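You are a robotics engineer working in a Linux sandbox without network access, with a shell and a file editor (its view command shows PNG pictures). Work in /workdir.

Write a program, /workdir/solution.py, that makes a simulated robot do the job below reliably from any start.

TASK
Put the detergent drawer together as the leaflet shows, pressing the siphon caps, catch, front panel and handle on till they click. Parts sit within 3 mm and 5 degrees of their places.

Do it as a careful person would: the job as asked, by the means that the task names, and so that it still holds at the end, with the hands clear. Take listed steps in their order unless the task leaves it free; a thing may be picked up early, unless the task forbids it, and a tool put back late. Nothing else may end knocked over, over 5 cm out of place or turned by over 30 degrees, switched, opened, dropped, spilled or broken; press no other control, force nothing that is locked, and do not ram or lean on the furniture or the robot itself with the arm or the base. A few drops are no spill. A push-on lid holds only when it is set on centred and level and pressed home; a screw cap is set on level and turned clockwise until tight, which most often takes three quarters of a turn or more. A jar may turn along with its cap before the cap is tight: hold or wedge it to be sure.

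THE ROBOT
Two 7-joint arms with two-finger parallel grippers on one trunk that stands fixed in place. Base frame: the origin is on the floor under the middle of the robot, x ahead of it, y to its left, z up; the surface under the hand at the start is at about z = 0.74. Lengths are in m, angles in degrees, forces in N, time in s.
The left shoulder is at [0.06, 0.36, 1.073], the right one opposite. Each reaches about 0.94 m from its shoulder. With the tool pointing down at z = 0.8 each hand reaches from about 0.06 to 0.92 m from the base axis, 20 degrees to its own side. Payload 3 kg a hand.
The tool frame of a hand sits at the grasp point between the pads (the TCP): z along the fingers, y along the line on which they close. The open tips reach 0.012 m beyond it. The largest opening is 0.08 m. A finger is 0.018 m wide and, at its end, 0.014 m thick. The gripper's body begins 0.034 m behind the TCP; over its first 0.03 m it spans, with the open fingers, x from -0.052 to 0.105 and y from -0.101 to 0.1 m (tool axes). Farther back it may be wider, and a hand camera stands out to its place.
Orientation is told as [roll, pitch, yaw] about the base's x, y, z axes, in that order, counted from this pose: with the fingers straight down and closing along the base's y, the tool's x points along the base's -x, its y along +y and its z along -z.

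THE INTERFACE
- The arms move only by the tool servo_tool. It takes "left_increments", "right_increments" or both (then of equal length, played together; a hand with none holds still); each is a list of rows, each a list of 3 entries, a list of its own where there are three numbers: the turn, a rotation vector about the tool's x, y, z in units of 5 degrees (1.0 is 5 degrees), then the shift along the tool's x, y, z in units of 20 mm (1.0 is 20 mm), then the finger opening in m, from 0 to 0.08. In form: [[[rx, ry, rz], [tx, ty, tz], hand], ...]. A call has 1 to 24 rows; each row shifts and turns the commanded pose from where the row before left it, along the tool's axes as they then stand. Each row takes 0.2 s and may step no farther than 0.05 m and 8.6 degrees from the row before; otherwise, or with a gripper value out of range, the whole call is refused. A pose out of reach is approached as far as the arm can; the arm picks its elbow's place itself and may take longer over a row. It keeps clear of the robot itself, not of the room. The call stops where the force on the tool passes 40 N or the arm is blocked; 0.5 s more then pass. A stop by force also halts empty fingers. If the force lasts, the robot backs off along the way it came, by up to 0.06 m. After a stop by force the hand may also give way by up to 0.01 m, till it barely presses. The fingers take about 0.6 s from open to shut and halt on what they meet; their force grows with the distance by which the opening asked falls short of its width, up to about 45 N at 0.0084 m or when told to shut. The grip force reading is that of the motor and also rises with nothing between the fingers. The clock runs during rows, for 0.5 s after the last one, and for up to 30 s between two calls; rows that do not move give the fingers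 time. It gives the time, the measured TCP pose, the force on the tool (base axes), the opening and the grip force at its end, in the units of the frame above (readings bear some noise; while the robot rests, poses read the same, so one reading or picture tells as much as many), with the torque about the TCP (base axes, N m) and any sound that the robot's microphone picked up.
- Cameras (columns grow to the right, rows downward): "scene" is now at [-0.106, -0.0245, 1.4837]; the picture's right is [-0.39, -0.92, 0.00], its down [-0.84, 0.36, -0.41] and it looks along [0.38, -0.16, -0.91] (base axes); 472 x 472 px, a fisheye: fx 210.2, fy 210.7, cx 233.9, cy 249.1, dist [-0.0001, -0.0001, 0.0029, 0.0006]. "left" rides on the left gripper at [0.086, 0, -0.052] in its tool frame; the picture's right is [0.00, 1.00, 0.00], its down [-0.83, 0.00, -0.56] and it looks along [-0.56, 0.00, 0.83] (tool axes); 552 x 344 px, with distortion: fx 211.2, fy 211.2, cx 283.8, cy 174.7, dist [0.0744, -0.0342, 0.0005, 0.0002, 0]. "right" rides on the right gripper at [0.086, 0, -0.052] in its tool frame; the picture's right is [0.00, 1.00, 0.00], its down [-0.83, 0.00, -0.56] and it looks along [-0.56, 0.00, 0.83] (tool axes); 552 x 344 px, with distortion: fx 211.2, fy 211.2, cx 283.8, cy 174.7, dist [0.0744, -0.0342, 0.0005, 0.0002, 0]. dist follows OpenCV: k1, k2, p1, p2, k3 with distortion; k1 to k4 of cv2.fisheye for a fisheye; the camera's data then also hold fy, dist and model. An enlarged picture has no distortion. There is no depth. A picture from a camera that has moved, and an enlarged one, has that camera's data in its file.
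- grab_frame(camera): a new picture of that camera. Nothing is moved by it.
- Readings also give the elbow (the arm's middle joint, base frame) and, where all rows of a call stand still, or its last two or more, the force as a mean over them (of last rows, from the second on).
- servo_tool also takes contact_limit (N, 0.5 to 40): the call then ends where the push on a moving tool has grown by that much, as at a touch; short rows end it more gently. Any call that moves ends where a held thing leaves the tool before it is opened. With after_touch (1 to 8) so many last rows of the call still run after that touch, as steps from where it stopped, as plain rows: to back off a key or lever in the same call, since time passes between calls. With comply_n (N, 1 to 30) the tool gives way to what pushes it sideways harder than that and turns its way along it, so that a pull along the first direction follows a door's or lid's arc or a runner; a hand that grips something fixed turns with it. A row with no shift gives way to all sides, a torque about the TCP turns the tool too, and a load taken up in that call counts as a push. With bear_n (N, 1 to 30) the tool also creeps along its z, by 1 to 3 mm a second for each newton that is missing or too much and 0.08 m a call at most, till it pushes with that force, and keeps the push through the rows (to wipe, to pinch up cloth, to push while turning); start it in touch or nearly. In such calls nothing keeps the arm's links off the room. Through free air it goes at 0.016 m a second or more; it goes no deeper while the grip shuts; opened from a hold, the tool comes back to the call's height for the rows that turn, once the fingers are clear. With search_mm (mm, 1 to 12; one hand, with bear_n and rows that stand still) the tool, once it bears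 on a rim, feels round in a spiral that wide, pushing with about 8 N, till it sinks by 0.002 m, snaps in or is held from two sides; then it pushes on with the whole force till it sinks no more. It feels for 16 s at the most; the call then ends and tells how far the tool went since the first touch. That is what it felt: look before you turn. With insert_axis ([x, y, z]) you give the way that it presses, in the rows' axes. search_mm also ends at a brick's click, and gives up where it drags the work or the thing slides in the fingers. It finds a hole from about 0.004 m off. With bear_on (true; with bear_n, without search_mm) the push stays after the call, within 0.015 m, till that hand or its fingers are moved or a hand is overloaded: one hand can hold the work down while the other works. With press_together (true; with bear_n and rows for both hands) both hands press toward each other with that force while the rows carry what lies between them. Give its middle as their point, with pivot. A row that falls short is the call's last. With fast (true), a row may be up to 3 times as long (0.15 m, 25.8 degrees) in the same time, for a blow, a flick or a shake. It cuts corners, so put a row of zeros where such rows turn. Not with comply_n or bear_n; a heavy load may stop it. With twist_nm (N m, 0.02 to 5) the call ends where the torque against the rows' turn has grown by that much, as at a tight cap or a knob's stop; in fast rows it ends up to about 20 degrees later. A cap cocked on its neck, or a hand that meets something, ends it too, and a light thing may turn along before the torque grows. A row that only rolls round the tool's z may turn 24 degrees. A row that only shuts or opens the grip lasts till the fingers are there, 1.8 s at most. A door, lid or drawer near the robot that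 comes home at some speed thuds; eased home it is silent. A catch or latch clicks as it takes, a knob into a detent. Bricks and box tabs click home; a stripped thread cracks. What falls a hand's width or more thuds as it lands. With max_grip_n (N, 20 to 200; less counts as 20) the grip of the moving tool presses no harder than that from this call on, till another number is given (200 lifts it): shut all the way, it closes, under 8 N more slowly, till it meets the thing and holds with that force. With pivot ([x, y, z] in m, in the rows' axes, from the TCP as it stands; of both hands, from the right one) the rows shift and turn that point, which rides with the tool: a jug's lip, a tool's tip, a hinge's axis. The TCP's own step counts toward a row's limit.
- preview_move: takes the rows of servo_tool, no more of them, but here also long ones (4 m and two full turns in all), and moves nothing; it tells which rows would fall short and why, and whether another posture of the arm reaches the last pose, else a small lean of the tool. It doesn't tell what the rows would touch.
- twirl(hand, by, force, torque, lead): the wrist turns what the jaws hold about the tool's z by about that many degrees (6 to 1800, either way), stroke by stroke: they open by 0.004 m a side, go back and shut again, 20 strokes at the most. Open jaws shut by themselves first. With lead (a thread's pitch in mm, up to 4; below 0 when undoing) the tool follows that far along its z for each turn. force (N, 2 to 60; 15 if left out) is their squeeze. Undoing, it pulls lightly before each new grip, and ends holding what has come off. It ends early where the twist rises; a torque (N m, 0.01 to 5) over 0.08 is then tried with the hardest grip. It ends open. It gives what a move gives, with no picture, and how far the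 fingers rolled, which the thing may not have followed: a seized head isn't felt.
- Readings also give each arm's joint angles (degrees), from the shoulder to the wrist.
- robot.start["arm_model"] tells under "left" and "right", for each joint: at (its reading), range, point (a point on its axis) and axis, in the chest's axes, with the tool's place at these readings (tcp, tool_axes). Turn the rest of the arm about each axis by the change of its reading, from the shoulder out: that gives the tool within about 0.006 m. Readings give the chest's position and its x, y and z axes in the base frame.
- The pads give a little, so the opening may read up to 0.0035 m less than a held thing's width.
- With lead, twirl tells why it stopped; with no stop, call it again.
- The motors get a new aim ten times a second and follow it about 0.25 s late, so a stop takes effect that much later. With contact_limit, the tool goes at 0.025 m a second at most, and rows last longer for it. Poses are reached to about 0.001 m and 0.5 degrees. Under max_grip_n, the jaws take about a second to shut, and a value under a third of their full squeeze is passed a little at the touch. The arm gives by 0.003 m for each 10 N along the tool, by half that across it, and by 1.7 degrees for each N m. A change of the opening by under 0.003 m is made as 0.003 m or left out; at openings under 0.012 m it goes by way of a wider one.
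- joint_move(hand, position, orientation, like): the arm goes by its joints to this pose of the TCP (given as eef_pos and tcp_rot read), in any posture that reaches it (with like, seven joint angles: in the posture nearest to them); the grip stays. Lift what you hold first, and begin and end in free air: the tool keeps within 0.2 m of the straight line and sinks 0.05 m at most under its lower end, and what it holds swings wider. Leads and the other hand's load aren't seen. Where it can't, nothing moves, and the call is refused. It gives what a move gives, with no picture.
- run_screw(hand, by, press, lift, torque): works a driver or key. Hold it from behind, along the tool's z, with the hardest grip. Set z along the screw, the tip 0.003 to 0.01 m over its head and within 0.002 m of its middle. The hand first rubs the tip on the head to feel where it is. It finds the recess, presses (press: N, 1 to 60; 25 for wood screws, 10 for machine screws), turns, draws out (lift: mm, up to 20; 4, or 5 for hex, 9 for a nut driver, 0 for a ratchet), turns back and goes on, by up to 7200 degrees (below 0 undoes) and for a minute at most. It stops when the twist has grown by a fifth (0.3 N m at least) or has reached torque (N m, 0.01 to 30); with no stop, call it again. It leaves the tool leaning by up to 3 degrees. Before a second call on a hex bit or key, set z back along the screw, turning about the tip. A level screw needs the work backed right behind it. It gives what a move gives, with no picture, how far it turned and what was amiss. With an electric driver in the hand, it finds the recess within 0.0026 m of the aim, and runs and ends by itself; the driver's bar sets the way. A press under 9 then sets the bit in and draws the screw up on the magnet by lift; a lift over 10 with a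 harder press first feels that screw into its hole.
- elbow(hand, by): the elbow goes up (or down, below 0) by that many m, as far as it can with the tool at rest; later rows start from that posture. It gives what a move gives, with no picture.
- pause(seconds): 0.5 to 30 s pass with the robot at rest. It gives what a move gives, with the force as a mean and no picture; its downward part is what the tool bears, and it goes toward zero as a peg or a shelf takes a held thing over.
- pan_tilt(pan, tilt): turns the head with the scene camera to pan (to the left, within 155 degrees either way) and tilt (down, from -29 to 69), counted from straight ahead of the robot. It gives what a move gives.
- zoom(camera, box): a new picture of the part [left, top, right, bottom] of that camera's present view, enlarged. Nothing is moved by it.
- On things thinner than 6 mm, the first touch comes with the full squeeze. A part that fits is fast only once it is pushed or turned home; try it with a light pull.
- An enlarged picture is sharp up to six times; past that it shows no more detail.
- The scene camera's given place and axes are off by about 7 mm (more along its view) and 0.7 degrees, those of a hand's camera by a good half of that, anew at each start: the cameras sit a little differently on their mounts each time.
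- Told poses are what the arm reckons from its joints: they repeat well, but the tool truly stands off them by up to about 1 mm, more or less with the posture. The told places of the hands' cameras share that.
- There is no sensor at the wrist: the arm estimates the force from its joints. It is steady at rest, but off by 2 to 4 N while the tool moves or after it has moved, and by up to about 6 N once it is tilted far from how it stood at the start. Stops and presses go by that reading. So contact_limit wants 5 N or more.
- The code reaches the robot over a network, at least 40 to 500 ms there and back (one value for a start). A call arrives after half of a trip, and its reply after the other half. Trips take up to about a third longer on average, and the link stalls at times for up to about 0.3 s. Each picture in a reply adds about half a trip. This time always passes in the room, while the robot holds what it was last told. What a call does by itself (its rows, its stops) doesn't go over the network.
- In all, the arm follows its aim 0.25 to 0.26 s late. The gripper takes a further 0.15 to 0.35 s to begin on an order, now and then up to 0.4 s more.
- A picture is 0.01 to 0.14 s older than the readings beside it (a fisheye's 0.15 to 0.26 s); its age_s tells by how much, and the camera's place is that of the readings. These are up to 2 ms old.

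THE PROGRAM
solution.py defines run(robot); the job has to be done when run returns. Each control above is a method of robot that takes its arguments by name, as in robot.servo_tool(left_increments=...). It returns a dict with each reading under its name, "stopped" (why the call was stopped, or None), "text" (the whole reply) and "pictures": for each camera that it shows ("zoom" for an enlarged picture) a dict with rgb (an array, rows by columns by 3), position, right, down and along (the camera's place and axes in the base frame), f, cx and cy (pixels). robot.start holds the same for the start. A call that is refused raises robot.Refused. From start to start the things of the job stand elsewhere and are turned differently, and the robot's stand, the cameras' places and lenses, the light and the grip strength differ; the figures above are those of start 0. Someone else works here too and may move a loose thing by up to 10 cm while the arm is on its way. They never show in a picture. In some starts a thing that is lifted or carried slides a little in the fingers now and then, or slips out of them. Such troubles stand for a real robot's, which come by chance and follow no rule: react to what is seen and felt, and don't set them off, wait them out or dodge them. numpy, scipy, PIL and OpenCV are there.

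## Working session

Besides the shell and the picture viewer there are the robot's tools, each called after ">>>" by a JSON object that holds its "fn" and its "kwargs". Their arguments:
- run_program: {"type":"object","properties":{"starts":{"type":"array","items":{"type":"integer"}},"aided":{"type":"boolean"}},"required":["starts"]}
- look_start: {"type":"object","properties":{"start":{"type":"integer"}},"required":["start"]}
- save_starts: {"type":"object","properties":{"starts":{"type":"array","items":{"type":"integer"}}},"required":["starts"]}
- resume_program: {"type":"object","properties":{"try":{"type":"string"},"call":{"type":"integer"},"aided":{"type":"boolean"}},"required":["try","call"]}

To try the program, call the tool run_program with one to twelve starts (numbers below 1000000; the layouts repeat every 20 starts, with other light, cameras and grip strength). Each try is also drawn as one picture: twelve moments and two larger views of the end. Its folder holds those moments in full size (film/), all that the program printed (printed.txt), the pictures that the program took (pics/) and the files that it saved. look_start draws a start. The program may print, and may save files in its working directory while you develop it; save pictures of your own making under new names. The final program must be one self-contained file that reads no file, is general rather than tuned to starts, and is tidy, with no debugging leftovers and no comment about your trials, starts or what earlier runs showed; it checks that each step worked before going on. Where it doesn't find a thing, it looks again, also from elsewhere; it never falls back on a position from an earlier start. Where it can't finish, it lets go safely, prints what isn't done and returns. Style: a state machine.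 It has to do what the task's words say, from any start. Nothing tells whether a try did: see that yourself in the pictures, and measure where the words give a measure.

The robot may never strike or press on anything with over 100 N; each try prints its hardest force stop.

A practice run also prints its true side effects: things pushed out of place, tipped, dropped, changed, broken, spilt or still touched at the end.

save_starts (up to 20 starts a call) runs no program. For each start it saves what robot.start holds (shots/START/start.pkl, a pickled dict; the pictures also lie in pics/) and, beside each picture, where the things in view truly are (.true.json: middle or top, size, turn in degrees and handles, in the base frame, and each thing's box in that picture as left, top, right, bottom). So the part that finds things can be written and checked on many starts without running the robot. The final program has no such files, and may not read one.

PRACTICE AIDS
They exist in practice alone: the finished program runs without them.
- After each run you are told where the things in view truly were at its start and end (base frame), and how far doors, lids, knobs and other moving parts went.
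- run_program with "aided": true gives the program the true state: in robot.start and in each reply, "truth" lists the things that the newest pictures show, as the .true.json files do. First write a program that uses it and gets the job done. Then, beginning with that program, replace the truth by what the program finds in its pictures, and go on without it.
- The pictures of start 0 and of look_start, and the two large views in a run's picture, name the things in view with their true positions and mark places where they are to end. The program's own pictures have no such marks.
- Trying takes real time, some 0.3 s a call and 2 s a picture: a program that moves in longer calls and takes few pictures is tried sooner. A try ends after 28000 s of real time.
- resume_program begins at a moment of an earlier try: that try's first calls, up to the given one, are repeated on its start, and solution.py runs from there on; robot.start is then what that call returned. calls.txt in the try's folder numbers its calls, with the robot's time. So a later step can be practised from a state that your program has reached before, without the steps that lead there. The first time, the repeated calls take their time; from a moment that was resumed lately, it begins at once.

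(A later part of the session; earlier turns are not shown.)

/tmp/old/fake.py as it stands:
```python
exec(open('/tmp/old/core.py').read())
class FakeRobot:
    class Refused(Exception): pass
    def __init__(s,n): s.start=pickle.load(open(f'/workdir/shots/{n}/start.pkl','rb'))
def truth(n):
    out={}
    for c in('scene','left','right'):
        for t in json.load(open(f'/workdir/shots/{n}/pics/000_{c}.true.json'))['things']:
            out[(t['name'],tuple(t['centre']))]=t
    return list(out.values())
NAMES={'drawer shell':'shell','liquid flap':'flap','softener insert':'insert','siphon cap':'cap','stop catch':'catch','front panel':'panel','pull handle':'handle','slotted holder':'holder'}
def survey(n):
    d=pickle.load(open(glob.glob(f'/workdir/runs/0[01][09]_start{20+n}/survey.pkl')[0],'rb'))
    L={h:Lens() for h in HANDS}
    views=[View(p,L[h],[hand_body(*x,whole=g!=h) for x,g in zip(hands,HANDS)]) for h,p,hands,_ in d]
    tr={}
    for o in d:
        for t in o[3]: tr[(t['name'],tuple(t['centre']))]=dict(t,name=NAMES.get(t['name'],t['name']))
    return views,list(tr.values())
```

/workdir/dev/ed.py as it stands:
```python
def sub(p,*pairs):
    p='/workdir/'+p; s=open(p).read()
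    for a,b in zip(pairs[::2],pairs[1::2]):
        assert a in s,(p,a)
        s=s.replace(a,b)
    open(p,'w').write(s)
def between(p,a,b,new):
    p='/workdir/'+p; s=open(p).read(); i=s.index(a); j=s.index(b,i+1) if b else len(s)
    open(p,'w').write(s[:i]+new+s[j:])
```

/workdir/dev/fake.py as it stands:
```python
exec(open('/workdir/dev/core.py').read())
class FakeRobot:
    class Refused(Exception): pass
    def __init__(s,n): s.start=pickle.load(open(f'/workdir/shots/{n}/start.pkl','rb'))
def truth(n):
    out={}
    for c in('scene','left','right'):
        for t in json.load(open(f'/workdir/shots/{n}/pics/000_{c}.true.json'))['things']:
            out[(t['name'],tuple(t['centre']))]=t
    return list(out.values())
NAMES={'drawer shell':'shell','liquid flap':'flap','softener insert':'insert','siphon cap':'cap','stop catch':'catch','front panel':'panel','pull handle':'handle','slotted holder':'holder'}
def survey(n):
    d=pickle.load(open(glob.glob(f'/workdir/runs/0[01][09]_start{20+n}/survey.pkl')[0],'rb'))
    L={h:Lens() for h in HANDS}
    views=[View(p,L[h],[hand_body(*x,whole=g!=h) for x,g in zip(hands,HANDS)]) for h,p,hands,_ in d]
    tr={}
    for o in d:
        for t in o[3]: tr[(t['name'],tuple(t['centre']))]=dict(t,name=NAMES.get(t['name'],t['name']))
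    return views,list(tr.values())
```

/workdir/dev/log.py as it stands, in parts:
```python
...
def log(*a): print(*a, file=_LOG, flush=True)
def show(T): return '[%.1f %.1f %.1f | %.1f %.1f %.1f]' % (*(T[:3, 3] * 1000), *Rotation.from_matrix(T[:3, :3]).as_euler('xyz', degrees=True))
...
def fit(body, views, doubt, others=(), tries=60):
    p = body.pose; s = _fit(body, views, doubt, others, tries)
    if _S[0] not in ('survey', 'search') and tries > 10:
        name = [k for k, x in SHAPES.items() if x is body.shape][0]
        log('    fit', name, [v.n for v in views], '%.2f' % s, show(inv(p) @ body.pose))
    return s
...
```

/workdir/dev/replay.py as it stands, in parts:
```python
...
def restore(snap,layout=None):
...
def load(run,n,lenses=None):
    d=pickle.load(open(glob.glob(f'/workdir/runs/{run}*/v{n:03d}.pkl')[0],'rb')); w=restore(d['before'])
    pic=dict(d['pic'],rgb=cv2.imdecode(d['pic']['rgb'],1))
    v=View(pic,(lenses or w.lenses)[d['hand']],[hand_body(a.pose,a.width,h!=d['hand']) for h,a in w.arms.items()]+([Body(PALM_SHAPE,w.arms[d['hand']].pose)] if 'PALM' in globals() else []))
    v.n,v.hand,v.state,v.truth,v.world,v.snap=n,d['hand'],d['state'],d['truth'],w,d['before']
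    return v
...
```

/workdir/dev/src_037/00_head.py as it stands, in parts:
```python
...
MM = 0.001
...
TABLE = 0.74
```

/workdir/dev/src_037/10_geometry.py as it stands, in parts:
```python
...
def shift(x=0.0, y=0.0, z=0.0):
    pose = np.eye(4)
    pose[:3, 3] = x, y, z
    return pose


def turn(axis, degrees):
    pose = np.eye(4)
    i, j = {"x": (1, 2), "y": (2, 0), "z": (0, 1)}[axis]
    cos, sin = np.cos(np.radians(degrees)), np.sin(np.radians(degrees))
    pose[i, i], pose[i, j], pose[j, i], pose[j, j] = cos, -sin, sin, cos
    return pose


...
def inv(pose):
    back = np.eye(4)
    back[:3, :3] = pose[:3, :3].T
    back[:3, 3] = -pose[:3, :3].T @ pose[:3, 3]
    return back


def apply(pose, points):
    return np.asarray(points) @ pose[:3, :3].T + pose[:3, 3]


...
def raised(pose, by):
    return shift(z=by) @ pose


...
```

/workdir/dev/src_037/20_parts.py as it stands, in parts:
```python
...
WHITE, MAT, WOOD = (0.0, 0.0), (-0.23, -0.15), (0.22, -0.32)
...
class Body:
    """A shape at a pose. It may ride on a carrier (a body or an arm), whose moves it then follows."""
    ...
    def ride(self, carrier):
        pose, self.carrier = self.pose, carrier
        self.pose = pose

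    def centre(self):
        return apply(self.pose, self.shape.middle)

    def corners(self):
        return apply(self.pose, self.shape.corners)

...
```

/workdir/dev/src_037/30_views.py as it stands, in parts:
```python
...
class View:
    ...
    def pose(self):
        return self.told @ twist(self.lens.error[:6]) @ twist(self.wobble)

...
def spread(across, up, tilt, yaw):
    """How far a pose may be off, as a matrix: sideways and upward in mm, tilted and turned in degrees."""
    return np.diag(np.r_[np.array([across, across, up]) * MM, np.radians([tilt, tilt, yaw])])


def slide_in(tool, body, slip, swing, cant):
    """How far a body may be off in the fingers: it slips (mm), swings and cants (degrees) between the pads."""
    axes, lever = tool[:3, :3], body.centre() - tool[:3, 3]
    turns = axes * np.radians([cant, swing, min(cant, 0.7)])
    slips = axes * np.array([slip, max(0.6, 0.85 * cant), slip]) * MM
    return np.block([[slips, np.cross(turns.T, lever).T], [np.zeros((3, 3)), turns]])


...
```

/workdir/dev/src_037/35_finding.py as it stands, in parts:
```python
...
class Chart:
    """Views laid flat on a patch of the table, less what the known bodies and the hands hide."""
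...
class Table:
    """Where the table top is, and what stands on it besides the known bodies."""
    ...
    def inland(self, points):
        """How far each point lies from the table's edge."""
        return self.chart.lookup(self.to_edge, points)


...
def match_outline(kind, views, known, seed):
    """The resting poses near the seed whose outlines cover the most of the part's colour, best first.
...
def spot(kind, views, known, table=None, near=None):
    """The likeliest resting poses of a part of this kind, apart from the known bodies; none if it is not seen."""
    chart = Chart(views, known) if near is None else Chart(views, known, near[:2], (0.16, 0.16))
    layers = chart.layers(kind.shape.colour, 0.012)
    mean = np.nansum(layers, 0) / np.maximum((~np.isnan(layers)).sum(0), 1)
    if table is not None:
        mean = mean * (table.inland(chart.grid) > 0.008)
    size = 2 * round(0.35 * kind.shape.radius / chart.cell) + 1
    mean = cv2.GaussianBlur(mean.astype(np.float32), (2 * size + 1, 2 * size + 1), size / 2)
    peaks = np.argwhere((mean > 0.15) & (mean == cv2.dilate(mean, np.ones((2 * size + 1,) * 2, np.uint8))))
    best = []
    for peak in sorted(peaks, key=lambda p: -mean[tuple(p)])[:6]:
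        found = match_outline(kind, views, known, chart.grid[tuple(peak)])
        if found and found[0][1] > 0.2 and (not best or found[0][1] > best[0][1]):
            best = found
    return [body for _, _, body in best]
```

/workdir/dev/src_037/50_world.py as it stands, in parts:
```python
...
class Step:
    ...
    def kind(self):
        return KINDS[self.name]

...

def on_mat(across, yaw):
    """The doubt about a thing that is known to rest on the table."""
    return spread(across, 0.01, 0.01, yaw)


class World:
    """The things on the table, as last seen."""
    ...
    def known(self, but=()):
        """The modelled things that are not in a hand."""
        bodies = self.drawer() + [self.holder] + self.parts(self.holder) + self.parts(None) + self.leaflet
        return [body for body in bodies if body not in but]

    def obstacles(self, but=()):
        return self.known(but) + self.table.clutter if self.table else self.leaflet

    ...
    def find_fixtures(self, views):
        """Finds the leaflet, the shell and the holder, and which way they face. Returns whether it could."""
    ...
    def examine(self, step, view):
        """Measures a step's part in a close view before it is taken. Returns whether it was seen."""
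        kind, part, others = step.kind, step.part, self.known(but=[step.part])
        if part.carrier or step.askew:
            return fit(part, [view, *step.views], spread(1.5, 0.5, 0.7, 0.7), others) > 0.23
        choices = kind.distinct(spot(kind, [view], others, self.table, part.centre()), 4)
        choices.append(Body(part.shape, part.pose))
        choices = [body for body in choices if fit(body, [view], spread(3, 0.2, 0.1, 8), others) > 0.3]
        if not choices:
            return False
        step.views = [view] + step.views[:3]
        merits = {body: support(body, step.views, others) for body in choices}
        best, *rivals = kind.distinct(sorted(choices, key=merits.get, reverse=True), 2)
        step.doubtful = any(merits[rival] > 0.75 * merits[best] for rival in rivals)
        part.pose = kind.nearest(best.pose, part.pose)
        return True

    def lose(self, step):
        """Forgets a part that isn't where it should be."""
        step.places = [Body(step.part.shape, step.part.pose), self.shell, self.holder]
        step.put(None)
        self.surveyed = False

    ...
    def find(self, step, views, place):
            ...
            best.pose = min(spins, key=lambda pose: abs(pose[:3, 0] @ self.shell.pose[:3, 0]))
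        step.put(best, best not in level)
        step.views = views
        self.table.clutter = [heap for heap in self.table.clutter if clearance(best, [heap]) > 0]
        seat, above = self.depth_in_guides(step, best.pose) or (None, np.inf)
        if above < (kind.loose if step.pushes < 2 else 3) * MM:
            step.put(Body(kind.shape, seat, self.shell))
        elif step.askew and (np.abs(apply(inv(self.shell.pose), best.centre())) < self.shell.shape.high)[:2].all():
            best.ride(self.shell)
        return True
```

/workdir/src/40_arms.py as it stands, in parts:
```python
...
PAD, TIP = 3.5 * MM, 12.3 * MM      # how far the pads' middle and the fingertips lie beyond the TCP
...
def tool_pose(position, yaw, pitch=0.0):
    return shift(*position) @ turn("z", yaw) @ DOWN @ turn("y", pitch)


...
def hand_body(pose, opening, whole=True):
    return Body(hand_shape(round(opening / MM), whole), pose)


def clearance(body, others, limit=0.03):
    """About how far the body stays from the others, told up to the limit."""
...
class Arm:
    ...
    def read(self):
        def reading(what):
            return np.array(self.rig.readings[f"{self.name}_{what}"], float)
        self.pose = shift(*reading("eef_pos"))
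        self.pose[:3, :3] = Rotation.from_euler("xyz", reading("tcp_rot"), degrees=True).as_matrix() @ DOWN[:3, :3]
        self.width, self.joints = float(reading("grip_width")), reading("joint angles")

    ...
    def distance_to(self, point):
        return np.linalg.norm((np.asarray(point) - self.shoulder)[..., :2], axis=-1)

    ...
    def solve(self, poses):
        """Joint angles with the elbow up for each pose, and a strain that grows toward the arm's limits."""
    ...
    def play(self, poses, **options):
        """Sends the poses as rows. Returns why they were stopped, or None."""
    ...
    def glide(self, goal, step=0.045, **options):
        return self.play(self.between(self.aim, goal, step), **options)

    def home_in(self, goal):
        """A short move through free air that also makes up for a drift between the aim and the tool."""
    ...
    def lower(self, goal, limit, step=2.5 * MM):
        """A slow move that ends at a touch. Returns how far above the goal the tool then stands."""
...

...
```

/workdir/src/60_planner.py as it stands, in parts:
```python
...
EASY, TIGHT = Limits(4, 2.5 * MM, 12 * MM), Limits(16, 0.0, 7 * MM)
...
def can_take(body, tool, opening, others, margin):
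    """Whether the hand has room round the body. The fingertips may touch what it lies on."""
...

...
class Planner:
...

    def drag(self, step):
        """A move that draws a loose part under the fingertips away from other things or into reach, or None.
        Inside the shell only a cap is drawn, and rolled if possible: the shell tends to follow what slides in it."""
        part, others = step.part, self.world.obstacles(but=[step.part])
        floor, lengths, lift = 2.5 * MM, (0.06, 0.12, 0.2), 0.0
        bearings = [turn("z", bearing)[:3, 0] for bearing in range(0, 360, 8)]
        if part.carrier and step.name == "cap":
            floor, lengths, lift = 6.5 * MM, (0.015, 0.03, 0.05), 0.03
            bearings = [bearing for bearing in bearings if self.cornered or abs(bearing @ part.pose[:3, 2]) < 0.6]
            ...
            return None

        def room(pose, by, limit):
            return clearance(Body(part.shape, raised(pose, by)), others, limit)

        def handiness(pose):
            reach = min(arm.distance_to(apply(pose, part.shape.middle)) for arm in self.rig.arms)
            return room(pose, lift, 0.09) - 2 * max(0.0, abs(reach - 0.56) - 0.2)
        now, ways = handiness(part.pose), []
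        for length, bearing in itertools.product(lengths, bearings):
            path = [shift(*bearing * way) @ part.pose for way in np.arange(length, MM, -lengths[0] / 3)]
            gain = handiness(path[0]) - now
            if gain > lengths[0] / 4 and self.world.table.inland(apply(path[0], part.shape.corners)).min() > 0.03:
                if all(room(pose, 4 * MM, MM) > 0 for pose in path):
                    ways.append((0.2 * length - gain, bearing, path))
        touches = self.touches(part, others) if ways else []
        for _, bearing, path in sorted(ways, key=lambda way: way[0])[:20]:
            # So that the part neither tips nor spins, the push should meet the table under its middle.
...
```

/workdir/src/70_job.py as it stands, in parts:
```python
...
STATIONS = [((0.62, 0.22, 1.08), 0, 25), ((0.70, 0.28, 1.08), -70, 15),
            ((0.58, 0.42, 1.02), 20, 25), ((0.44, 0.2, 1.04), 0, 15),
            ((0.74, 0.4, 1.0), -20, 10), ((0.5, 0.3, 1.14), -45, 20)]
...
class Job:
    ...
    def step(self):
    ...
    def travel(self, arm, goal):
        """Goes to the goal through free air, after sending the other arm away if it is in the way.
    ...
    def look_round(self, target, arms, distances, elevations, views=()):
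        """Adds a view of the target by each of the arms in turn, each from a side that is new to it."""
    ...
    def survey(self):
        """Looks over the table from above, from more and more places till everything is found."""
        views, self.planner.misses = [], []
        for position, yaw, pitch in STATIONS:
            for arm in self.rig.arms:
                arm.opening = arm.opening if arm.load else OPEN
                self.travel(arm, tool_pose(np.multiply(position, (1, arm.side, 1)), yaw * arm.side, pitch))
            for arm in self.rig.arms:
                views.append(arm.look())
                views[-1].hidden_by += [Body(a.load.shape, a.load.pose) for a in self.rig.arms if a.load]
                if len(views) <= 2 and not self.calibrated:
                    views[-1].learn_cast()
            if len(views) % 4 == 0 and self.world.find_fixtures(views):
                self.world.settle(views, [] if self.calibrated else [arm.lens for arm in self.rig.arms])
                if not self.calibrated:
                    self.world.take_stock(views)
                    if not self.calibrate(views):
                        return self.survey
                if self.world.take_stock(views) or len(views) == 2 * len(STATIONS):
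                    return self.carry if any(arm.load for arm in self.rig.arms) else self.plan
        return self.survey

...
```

View /tmp/o.png

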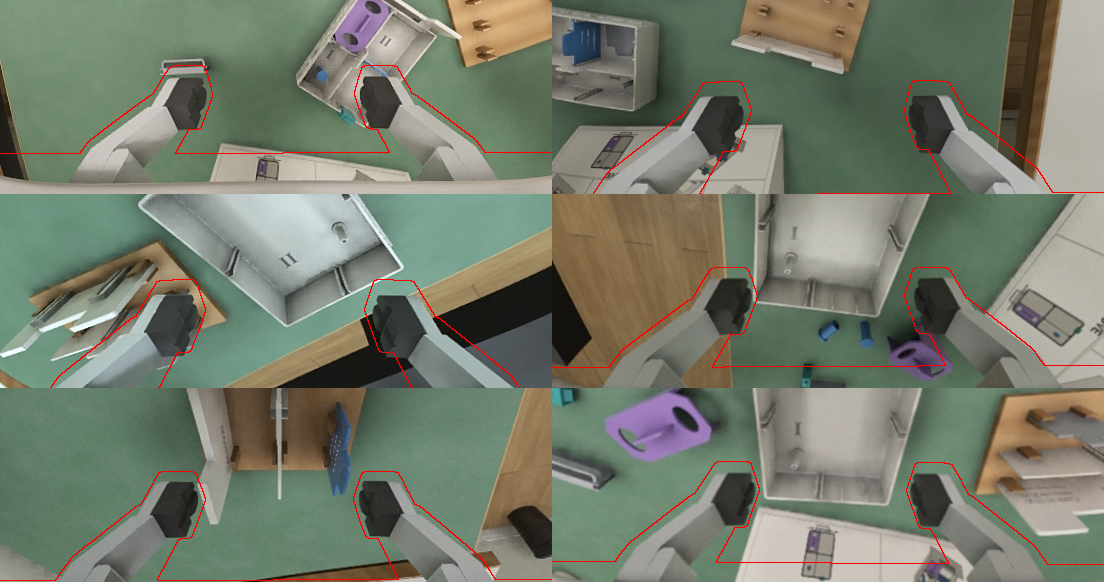

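```bash
cd /workdir && cat > dev/t_spot.py <<'E'
"""usage: t_spot.py GLOB  margins between the best and the rival candidates in logged first surveys"""
exec(open('/workdir/dev/replay.py').read())
def spot2(kind, views, known, table):
    chart = Chart(views, known)
    layers = chart.layers(kind.shape.colour, 0.012)
    mean = np.nansum(layers, 0) / np.maximum((~np.isnan(layers)).sum(0), 1)
    mean = mean * (table.inland(chart.grid) > 0.008)
    size = 2 * round(0.35 * kind.shape.radius / chart.cell) + 1
    mean = cv2.GaussianBlur(mean.astype(np.float32), (2 * size + 1, 2 * size + 1), size / 2)
    peaks = np.argwhere((mean > 0.15) & (mean == cv2.dilate(mean, np.ones((2 * size + 1,) * 2, np.uint8))))
    out=[]
    for peak in sorted(peaks, key=lambda p: -mean[tuple(p)])[:6]:
        found = match_outline(kind, views, known, chart.grid[tuple(peak)])
        if found and found[0][1]>0.0:
            b=Body(kind.shape,found[0][2].pose); e=fit(b,views,on_mat(3,8),known,20)
            out.append((found[0][1],e,found[0][2]))
    return sorted(out,key=lambda o:-o[0])
for folder in sorted(sum((glob.glob('/workdir/runs/'+g) for g in sys.argv[1:]),[])):
    run=folder.split('/')[-1]; f=sorted(glob.glob(folder+'/s*_survey.pkl'))[0]; d=pickle.load(open(f,'rb')); w=restore(d)
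    views=[load(run,n,w.lenses) for n in range(1,5)]
    for s in w.steps[3:]:
        if not s.kind.is_plate: s.part=None
    table=Table(views,w.known()); line=[]
    for s in sorted((s for s in w.steps if s.part is None),key=lambda s:s.kind.shape.colour==WHITE):
        o=spot2(s.kind,views,w.known(),table); s.part=o[0][2] if o else None
        line.append(s.name[:3]+' '+','.join('%.2f/%.2f'%x[:2] for x in o[:3])+(' @%.2f,%.2f'%tuple(o[1][2].centre()[:2]) if len(o)>1 and s.name!='cap' else ''))
    print(run[-3:],' | '.join(line),flush=True)
E
export OMP_NUM_THREADS=1 OPENBLAS_NUM_THREADS=1; (python3 dev/t_spot.py '038*' '033*' > /tmp/s1.txt 2>&1 & python3 dev/t_spot.py '036*' '037*' > /tmp/s2.txt 2>&1; wait); cat /tmp/s1.txt /tmp/s2.txt
```

```text
148 cap 0.69/0.42,0.63/0.55 | cap 0.63/0.55 | ins 0.61/0.55 | cat 0.63/0.49 | han 0.45/0.57
149 cap 0.70/0.45,0.63/0.41 | cap 0.63/0.41 | ins 0.67/0.55 | cat 0.54/0.50 | han 0.43/0.31
150 cap 0.61/0.31,0.59/0.59 | cap 0.59/0.59 | ins 0.68/0.56 | cat 0.59/0.55 | han 0.47/0.57,0.03/0.23 @0.92,-0.32
151 cap 0.62/0.54,0.61/0.59 | cap 0.61/0.59 | ins 0.69/0.55 | cat 0.62/0.57 | han 0.30/0.32
152 cap 0.70/0.48,0.69/0.40 | cap 0.69/0.40 | ins 0.64/0.56 | cat 0.64/0.53 | han 0.49/0.53
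153 cap 0.71/0.62,0.57/0.62 | cap 0.57/0.62 | ins 0.69/0.44 | cat 0.66/0.52 | han 0.45/0.55
154 cap 0.67/0.43,0.60/0.53 | cap 0.60/0.53 | ins 0.54/0.60 | cat 0.57/0.49 | han 0.61/0.52
155 cap 0.64/0.60,0.63/0.53 | cap 0.63/0.53 | ins 0.64/0.60 | cat 0.55/0.47 | han 0.50/0.49
156 cap 0.69/0.40,0.64/0.59 | cap 0.64/0.59 | ins 0.68/0.52 | cat 0.72/0.43 | han 0.58/0.59
157 cap 0.76/0.62,0.60/0.53 | cap 0.60/0.53 | ins 0.62/0.51 | cat 0.73/0.49 | han 0.53/0.56
158 cap 0.74/0.44,0.63/0.60 | cap 0.63/0.60 | ins 0.70/0.56 | cat 0.72/0.40 | han 0.68/0.45
159 cap 0.70/0.55,0.68/0.43 | cap 0.68/0.43 | ins 0.70/0.51 | cat 0.70/0.46 | han 0.45/0.57
260 cap 0.70/0.38,0.63/0.52 | cap 0.63/0.52 | ins 0.70/0.56 | cat 0.64/0.57 | han 0.25/0.35,0.08/0.04 @1.21,0.20
261 cap 0.61/0.58,0.56/0.54 | cap 0.56/0.54 | ins 0.65/0.53 | cat 0.55/0.47 | han 0.46/0.55
262 cap 0.71/0.41,0.60/0.57 | cap 0.60/0.57 | ins 0.65/0.53 | cat 0.64/0.49 | han 0.46/0.51
263 cap 0.66/0.44,0.60/0.43 | cap 0.60/0.43 | ins 0.63/0.54 | cat 0.58/0.44 | han 0.52/0.52
264 cap 0.70/0.38,0.67/0.57 | cap 0.67/0.57 | ins 0.69/0.54 | cat 0.63/0.44 | han 0.45/0.50
265 cap 0.61/0.47,0.53/0.57 | cap 0.53/0.57 | ins 0.55/0.68 | cat 0.68/0.49 | han 0.20/0.26
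266 cap 0.74/0.36,0.55/0.61 | cap 0.55/0.61 | ins 0.56/0.53 | cat 0.63/0.56 | han 0.49/0.46,0.07/0.05 @1.21,0.22
267 cap 0.70/0.51,0.60/0.63 | cap 0.60/0.63 | ins 0.66/0.53 | cat 0.62/0.52 | han 0.57/0.57
268 cap 0.69/0.43,0.63/0.54 | cap 0.63/0.54 | ins 0.63/0.52 | cat 0.64/0.49 | han 0.46/0.59
269 cap 0.70/0.47,0.65/0.40 | cap 0.65/0.40 | ins 0.64/0.55 | cat 0.55/0.50 | han 0.48/0.52
270 cap 0.64/0.39,0.53/0.62 | cap 0.53/0.62 | ins 0.67/0.58 | cat 0.57/0.46 | han 0.34/0.54
271 cap 0.63/0.60,0.60/0.60 | cap 0.60/0.60 | ins 0.68/0.56 | cat 0.62/0.58 | han 0.28/0.56
220 cap 0.65/0.38,0.59/0.53 | cap 0.59/0.53 | ins 0.71/0.55 | cat 0.61/0.51 | han 0.18/0.37
221 cap 0.58/0.61,0.56/0.53 | cap 0.56/0.53 | ins 0.67/0.59 | cat 0.58/0.52 | han 0.43/0.59
222 cap 0.71/0.41,0.58/0.54 | cap 0.58/0.54 | ins 0.70/0.56 | cat 0.59/0.49 | han 0.50/0.46
223 cap 0.71/0.42,0.69/0.43 | cap 0.69/0.43 | ins 0.63/0.54 | cat 0.57/0.44 | han 0.53/0.49,0.13/0.12,0.07/0.05 @1.20,-0.42
224 cap 0.70/0.39,0.68/0.63 | cap 0.68/0.63 | ins 0.65/0.54 | cat 0.63/0.48 | han 0.44/0.56
225 cap 0.61/0.46,0.45/0.58 | cap 0.45/0.58 | ins 0.55/0.67 | cat 0.69/0.49 | han 0.20/0.26
226 cap 0.74/0.38,0.54/0.59 | cap 0.54/0.59 | ins 0.56/0.59 | cat 0.65/0.55 | han 0.48/0.49
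227 cap 0.68/0.42,0.62/0.58 | cap 0.62/0.58 | ins 0.68/0.51 | cat 0.60/0.48 | han 0.58/0.48
232 cap 0.69/0.40,0.68/0.40 | cap 0.68/0.40 | ins 0.65/0.52 | cat 0.69/0.53 | han 0.35/0.53
233 cap 0.69/0.61,0.55/0.58 | cap 0.55/0.58 | ins 0.69/0.46 | cat 0.66/0.49 | han 0.42/0.52
237 cap 0.77/0.58,0.63/0.55 | cap 0.63/0.55 | ins 0.68/0.55 | cat 0.70/0.38 | han 0.56/0.44
238 cap 0.70/0.43,0.59/0.60 | cap 0.59/0.60 | ins 0.72/0.57 | cat 0.67/0.39 | han 0.59/0.42
228 cap 0.68/0.43,0.60/0.50 | cap 0.60/0.50 | ins 0.60/0.52 | cat 0.59/0.47 | han 0.41/0.61
229 cap 0.69/0.49,0.63/0.43 | cap 0.63/0.43 | ins 0.63/0.56 | cat 0.54/0.52 | han 0.35/0.55
230 cap 0.65/0.32,0.56/0.63 | cap 0.56/0.63 | ins 0.67/0.57 | cat 0.60/0.51 | han 0.46/0.57
231 cap 0.64/0.59,0.63/0.59 | cap 0.63/0.59 | ins 0.71/0.56 | cat 0.58/0.53 | han 0.29/0.29
234 cap 0.64/0.43,0.59/0.57 | cap 0.59/0.57 | ins 0.52/0.63 | cat 0.66/0.47 | han 0.60/0.58
235 cap 0.65/0.57,0.65/0.63 | cap 0.65/0.63 | ins 0.64/0.59 | cat 0.60/0.47 | han 0.49/0.47
236 cap 0.67/0.40,0.62/0.61 | cap 0.62/0.61 | ins 0.66/0.53 | cat 0.66/0.40 | han 0.55/0.57
239 cap 0.64/0.42,0.62/0.58 | cap 0.62/0.58 | ins 0.69/0.57 | cat 0.76/0.51 | han 0.43/0.56
242 cap 0.70/0.38,0.59/0.55 | cap 0.59/0.55 | ins 0.66/0.54 | cat 0.57/0.50 | han 0.48/0.51
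243 cap 0.72/0.42,0.71/0.39 | cap 0.71/0.39 | ins 0.68/0.54 | cat 0.64/0.39 | han 0.62/0.51,0.06/0.04,0.04/0.05 @1.21,0.21
245 cap 0.63/0.43,0.48/0.58 | cap 0.48/0.58 | ins 0.56/0.67 | cat 0.66/0.45 | han 0.24/0.25
246 cap 0.74/0.39,0.55/0.56 | cap 0.55/0.56 | ins 0.58/0.61 | cat 0.65/0.53 | han 0.48/0.49
```

```bash
cd /workdir && python3 - <<'E'
exec(open('/workdir/dev/ed.py').read())
sub('src/35_finding.py',
"""    best = []
    for peak in sorted(peaks, key=lambda p: -mean[tuple(p)])[:6]:
        found = match_outline(kind, views, known, chart.grid[tuple(peak)])
        if found and found[0][1] > 0.2 and (not best or found[0][1] > best[0][1]):
            best = found
    return [body for _, _, body in best]
""","""    best, most = [], 0.35
    for peak in sorted(peaks, key=lambda p: -mean[tuple(p)])[:6]:
        found = match_outline(kind, views, known, chart.grid[tuple(peak)])
        _, fill, body = found[0]
        if fill > 0.1 and (merit := fill + fit(Body(body.shape, body.pose), views, on_mat(3, 8), known, 20)) > most:
            best, most = found, merit
    return [body for _, _, body in best]
""")
on_mat='''def on_mat(across, yaw):
    """The doubt about a thing that is known to rest on the table."""
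    return spread(across, 0.01, 0.01, yaw)


'''
sub('src/50_world.py',on_mat,'')
sub('src/30_views.py','def slide_in(',on_mat+'def slide_in(')
sub('src/70_job.py',
'''        """Looks over the table from above, from more and more places till everything is found."""
        views, self.planner.misses = [], []
''','''        """Looks over the table from above, from more and more places till everything is found.
        Each further survey for the same step begins with more of them."""
        views, self.planner.misses = [], []
        fewest = min(4 * self.visits[self.survey, self.step], 2 * len(STATIONS))
''',
"            if len(views) % 4 == 0 and self.world.find_fixtures(views):",
"            if len(views) >= fewest and len(views) % 4 == 0 and self.world.find_fixtures(views):")
E
cat > dev/resume_test.py <<'E'
w=job.world; s=w.steps[2]; P=job.planner; arm=job.rig.arms[1]; part=s.part
def measure(tag):
    v=job.look_round(part.centre(),[arm]*2,(0.24,0.3),(70,))
    b=part.pose; part.ride(None); sh=w.shell.pose
    fit(w.shell,v,on_mat(12,6),w.known(but=[part])); sc=fit(part,v,spread(14,0.3,0.3,15),w.known(but=[part]),200); part.ride(w.shell)
    log('TEST',tag,'shell moved',show(inv(sh)@w.shell.pose),'part in shell',show(part.local),(apply(part.local,part.shape.middle)*1e3).round(1),'%.2f'%sc)
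measure('start')
for force,sign in ((3,-1),(6,1),(12,-1),(2,1)):
    others=w.obstacles(but=[part]); c=part.centre(); c[2]=TABLE+7*MM; way=w.shell.pose[:3,1]*sign*0.012
    opts=[tool_pose(c,yaw)@shift(0,0,-TIP) for yaw in range(0,360,10)]
    tool=min(opts,key=lambda t:arm.solve(t)[1][0]-1000*min(clearance(hand_body(p,0.0),others,0.01) for p in (t,shift(*way)@t)))
    log('clear',clearance(hand_body(tool,0.0),others,0.01))
    arm.opening=0.0; job.travel(arm,raised(tool,0.05)); arm.home_in(raised(tool,0.02)); arm.lower(raised(tool,-0.01),6,2*MM)
    arm.play([arm.aim]*8,bear_n=force); a=arm.pose
    arm.glide(shift(*way)@arm.aim,0.004,bear_n=force); log('moved',show(inv(w.shell.pose)@a),show(inv(w.shell.pose)@arm.pose))
    arm.aim=arm.pose; arm.glide(raised(arm.aim,0.06),0.015)
    measure(str((force,sign)))
E
bash dev/res.sh 038_start268 s085_search test
```

```text
2653 lines
```

>>> {"fn": "resume_program", "kwargs": {"try": "runs/038_start268", "call": 85}}

```text
start 268: the program ran to its end; ended at 296 s after 61 calls; force stops 0; side effects: none; picture: runs/039_start268/film.png
truly, at the start (base frame, m): drawer shell middle [0.683, -0.242, 0.765], turned -9.0 degrees; long divider middle [0.617, 0.163, 0.781], turned -16.0 degrees; short divider middle [0.549, 0.123, 0.781], turned -106.0 degrees; liquid flap middle [0.58, 0.234, 0.781], turned -106.0 degrees; softener insert middle [0.509, -0.084, 0.77], turned 16.0 degrees; siphon cap middle [0.543, -0.237, 0.749], turned -166.0 degrees; siphon cap middle [0.492, -0.248, 0.756], turned -117.0 degrees; stop catch middle [0.465, -0.408, 0.748], turned -13.0 degrees; front panel middle [0.674, 0.147, 0.788], turned -106.0 degrees; pull handle middle [0.631, -0.45, 0.754], turned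 98.0 degrees; slotted holder middle [0.617, 0.163, 0.757], turned -106.0 degrees
truly, at the end (base frame, m): drawer shell middle [0.683, -0.228, 0.765], turned -11.0 degrees; long divider middle [0.695, -0.227, 0.775], turned -11.0 degrees; short divider middle [0.659, -0.182, 0.745], turned -97.0 degrees; liquid flap middle [0.652, -0.218, 0.775], turned 169.0 degrees; softener insert middle [0.509, -0.084, 0.77], turned 16.0 degrees; siphon cap middle [0.543, -0.237, 0.749], turned -166.0 degrees; siphon cap middle [0.492, -0.248, 0.756], turned -117.0 degrees; front panel middle [0.674, 0.147, 0.788], turned -106.0 degrees; pull handle middle [0.631, -0.45, 0.754], turned 98.0 degrees; leaflet middle [0.936, -0.099, 0.873], turned -91.0 degrees; slotted holder middle [0.617, 0.163, 0.757], turned -106.0 degrees
```

```bash
cd /workdir && cut -c1-220 runs/039_start268/log.txt | grep -v "    fit"
```

```text
TEST start shell moved [0.1 -0.1 -0.0 | 0.0 0.0 -0.1] part in shell [-64.9 43.9 5.8 | -90.9 1.3 -86.2] [-34.   45.9   5.3] 0.30
clear 0.0032151963818630967
    c96 r servo {'contact_limit': 6} z18.5 F [-0.2  2.8  0. ] w0.0 stopped in row 13 : 
    c97 r servo {'bear_n': 3} z18.4 F [-0.7  1.   2.5] w0.0 
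    c98 r servo {'bear_n': 3} z18.2 F [0.1 2.7 1.7] w0.0 
moved [-33.6 46.0 18.6 | -179.9 -0.2 -70.7] [-33.1 33.8 18.4 | -179.9 -0.1 -70.8]
TEST (3, -1) shell moved [0.0 -0.1 0.0 | 0.0 0.0 0.0] part in shell [-64.3 33.3 5.9 | -90.9 1.4 -86.9] [-33.4  35.    5.4] 0.36
clear 0.0020082301232089185
    c110 r servo {'contact_limit': 6} z18.4 F [0.8 2.6 0.1] w0.0 stopped in row 12 : 
    c111 r servo {'bear_n': 6} z18.3 F [0.8 1.3 5.4] w0.0 
    c112 r servo {'bear_n': 6} z18.3 F [-0.4  0.   5.7] w0.0 
moved [-32.8 35.0 18.5 | -179.6 -0.2 -70.6] [-32.3 46.6 18.5 | -179.6 -0.2 -70.6]
TEST (6, 1) shell moved [0.1 0.2 0.0 | -0.0 0.0 -0.0] part in shell [-80.2 73.4 5.9 | -90.9 1.4 -89.2] [-49.2  73.8   5.4] 0.17
clear 0.0032205533743138257
    home 3 [-0.1 -0.1 -0.5 | 0.2 0.1 -0.2]
    c124 r servo {'contact_limit': 6} z18.7 F [0.  2.6 2.8] w0.0 stopped in row 13 : 
    c125 r servo {'bear_n': 12} z18.5 F [-0.8  1.  11.7] w0.0 
    c126 r servo {'bear_n': 12} z18.1 F [1.6 3.8 9.9] w0.0 
moved [-48.7 74.2 18.7 | 179.7 0.2 149.1] [-48.2 64.6 18.3 | 179.5 0.2 149.3]
TEST (12, -1) shell moved [-0.2 -0.2 0.0 | -0.0 -0.0 0.1] part in shell [-79.6 92.8 5.9 | -90.9 1.4 -90.4] [-48.6  92.5   5.4] 0.05
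clear -0.0024587439606027547
    home 3 [-0.4 0.2 0.2 | 0.1 0.1 0.0]
    c138 r servo {'contact_limit': 6} z26.4 F [-0.2  1.9  1.9] w0.0 stopped in row 9 : 
    c139 r servo {'bear_n': 2} z26.5 F [-0.2  2.   1.9] w0.0 
    c140 r servo {'bear_n': 2} z26.4 F [-1.5 -0.9  2.2] w0.0 
moved [-48.5 92.4 26.7 | -179.9 -0.1 -70.8] [-48.1 103.9 26.6 | -179.8 0.0 -70.9]
TEST (2, 1) shell moved [-2.6 13.4 0.0 | 0.0 0.0 -1.8] part in shell [-121.6 73.2 5.9 | -90.9 1.4 -90.7] [-90.6  72.8   5.4] 0.07
END t296 calls 146 views 10 cpu 4 real 89
```

```bash
cd /workdir && python3 - <<'E'
exec(open('/workdir/dev/ed.py').read())
between('src/60_planner.py','    def drag(self, step):','        now, ways = handiness(part.pose), []','''    def draw_bearings(self, step):
        """The directions in which the step's part may be drawn. The shell tends to follow what is drawn over its floor,
        unless that is a plate or a rolling cap."""
        bearings = [turn("z", bearing)[:3, 0] for bearing in range(0, 360, 8)]
        if step.part.carrier is None or step.kind.is_plate or self.cornered:
            return bearings
        return [bearing for bearing in bearings if step.name == "cap" and abs(bearing @ step.part.pose[:3, 2]) < 0.6]

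    def drag(self, step):
        """A move that draws a loose part under the fingertips away from other things or into reach, or None."""
        part, others = step.part, self.world.obstacles(but=[step.part])
        floor, lengths, lift = (FLOOR, (0.015, 0.03, 0.05), 0.03) if part.carrier else (TABLE, (0.06, 0.12, 0.2), 0.0)
        if part.corners()[:, 2].min() > floor + 2.5 * MM or (self.limits is EASY and not step.kind.is_plate):
            return None
        picks = self.picks(step.kind, part, [])[:60] if part.carrier else []

        def room(pose, by, limit):
            return clearance(Body(part.shape, raised(pose, by)), others, limit)

        def handiness(pose):
            there, spare = Body(part.shape, pose), room(pose, lift, 0.09)
            reach = min(arm.distance_to(there.centre()) for arm in self.rig.arms)
            takes = (can_take(there, pose @ pick.hold, pick.opening, others, self.limits.margin) for pick in picks)
            return spare + 0.05 * (spare > 0 and any(takes)) - 2 * max(0.0, abs(reach - 0.56) - 0.2)
''')
sub('src/60_planner.py','itertools.product(lengths, bearings)','itertools.product(lengths, self.draw_bearings(step))')
sub('src/50_world.py',
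'''            return fit(part, [view, *step.views], spread(1.5, 0.5, 0.7, 0.7), others) > 0.23
''','''            seen = fit(part, [view, *step.views], spread(1.5, 0.5, 0.7, 0.7), others) > 0.23
            self.keep_on_floor(part)
            return seen
''',
'''            best.ride(self.shell)
''','''            best.ride(self.shell)
            self.keep_on_floor(best)
''',
'''    def lose(self, step):''','''    def keep_on_floor(self, part):
        """Raises a part in the shell that seems to have sunk into its floor."""
        if part.carrier is self.shell:
            part.pose = raised(part.pose, max(0.0, FLOOR - part.corners()[:, 2].min()))

    def lose(self, step):''')
E
cat src/00_head.py; grep -n "def restore" -A12 dev/replay.py | head -0
```

```text
"""Assembles the detergent drawer with two arms, guided by the hand cameras.

Every part is modelled as a union of convex pieces. Parts are found by colour and outline, and
measured by fitting the model's edges to enlarged pictures; the same fit calibrates the cameras.
A state machine then takes the leaflet's steps in order and checks each before going on.
Lengths are in m (models in mm), angles in degrees unless a name says otherwise.
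"""
import collections
import contextlib
import functools
import itertools
import re
from dataclasses import dataclass, field, replace

import cv2
import numpy as np
from scipy.linalg import block_diag
from scipy.spatial import ConvexHull
from scipy.spatial.transform import Rotation

MM = 0.001
HANDS = ("left", "right")
TABLE = 0.74
```

```bash
cd /workdir && ls && ls dev src && cat src/00_head.py && grep -n "FLOOR" src/*.py
```

```text
dev
pics
runs
shots
solution.py
src
start0
dev:
build.py
cal0.py
cal1.pkl
cal1.py
cal2.pkl
core.py
drops.py
ed.py
exp1.py
exp1_data.py
exp2.py
exp3.py
exp4.py
exp5.py
fake.py
inhand.py
inject.py
insert_only.py
log.py
lost.sh
meas.py
mont.py
one_step.py
over.py
pic.py
plates_only.py
replay.py
res.sh
resume.py
resume_at.txt
resume_test.py
small_only.py
src_016
src_019
src_021
src_022b
src_029
src_030
src_033
src_034
src_036
src_037
summ.py
survey_cal.pkl
t_cal.py
t_cant.py
t_case.py
t_clues.py
t_find.py
t_lost.py
t_lost2.py
t_lost3.py
t_plan.py
t_reg.py
t_search.py
t_spot.py
t_synth.py
t_tint.py
t_why.py
t_world.py
worlds
xlib.py

src:
00_head.py
10_geometry.py
20_parts.py
25_kinds.py
30_views.py
35_finding.py
37_search.py
40_arms.py
50_world.py
60_planner.py
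70_job.py
"""Assembles the detergent drawer with two arms, guided by the hand cameras.

Every part is modelled as a union of convex pieces. Parts are found by colour and outline, and
measured by fitting the model's edges to enlarged pictures; the same fit calibrates the cameras.
A state machine then takes the leaflet's steps in order and checks each before going on.
Lengths are in m (models in mm), angles in degrees unless a name says otherwise.
"""
import collections
import contextlib
import functools
import itertools
import re
from dataclasses import dataclass, field, replace

import cv2
import numpy as np
from scipy.linalg import block_diag
from scipy.spatial import ConvexHull
from scipy.spatial.transform import Rotation

MM = 0.001
HANDS = ("left", "right")
TABLE = 0.74
src/50_world.py:144:            part.pose = raised(part.pose, max(0.0, FLOOR - part.corners()[:, 2].min()))
src/60_planner.py:422:        floor, lengths, lift = (FLOOR, (0.015, 0.03, 0.05), 0.03) if part.carrier else (TABLE, (0.06, 0.12, 0.2), 0.0)
```

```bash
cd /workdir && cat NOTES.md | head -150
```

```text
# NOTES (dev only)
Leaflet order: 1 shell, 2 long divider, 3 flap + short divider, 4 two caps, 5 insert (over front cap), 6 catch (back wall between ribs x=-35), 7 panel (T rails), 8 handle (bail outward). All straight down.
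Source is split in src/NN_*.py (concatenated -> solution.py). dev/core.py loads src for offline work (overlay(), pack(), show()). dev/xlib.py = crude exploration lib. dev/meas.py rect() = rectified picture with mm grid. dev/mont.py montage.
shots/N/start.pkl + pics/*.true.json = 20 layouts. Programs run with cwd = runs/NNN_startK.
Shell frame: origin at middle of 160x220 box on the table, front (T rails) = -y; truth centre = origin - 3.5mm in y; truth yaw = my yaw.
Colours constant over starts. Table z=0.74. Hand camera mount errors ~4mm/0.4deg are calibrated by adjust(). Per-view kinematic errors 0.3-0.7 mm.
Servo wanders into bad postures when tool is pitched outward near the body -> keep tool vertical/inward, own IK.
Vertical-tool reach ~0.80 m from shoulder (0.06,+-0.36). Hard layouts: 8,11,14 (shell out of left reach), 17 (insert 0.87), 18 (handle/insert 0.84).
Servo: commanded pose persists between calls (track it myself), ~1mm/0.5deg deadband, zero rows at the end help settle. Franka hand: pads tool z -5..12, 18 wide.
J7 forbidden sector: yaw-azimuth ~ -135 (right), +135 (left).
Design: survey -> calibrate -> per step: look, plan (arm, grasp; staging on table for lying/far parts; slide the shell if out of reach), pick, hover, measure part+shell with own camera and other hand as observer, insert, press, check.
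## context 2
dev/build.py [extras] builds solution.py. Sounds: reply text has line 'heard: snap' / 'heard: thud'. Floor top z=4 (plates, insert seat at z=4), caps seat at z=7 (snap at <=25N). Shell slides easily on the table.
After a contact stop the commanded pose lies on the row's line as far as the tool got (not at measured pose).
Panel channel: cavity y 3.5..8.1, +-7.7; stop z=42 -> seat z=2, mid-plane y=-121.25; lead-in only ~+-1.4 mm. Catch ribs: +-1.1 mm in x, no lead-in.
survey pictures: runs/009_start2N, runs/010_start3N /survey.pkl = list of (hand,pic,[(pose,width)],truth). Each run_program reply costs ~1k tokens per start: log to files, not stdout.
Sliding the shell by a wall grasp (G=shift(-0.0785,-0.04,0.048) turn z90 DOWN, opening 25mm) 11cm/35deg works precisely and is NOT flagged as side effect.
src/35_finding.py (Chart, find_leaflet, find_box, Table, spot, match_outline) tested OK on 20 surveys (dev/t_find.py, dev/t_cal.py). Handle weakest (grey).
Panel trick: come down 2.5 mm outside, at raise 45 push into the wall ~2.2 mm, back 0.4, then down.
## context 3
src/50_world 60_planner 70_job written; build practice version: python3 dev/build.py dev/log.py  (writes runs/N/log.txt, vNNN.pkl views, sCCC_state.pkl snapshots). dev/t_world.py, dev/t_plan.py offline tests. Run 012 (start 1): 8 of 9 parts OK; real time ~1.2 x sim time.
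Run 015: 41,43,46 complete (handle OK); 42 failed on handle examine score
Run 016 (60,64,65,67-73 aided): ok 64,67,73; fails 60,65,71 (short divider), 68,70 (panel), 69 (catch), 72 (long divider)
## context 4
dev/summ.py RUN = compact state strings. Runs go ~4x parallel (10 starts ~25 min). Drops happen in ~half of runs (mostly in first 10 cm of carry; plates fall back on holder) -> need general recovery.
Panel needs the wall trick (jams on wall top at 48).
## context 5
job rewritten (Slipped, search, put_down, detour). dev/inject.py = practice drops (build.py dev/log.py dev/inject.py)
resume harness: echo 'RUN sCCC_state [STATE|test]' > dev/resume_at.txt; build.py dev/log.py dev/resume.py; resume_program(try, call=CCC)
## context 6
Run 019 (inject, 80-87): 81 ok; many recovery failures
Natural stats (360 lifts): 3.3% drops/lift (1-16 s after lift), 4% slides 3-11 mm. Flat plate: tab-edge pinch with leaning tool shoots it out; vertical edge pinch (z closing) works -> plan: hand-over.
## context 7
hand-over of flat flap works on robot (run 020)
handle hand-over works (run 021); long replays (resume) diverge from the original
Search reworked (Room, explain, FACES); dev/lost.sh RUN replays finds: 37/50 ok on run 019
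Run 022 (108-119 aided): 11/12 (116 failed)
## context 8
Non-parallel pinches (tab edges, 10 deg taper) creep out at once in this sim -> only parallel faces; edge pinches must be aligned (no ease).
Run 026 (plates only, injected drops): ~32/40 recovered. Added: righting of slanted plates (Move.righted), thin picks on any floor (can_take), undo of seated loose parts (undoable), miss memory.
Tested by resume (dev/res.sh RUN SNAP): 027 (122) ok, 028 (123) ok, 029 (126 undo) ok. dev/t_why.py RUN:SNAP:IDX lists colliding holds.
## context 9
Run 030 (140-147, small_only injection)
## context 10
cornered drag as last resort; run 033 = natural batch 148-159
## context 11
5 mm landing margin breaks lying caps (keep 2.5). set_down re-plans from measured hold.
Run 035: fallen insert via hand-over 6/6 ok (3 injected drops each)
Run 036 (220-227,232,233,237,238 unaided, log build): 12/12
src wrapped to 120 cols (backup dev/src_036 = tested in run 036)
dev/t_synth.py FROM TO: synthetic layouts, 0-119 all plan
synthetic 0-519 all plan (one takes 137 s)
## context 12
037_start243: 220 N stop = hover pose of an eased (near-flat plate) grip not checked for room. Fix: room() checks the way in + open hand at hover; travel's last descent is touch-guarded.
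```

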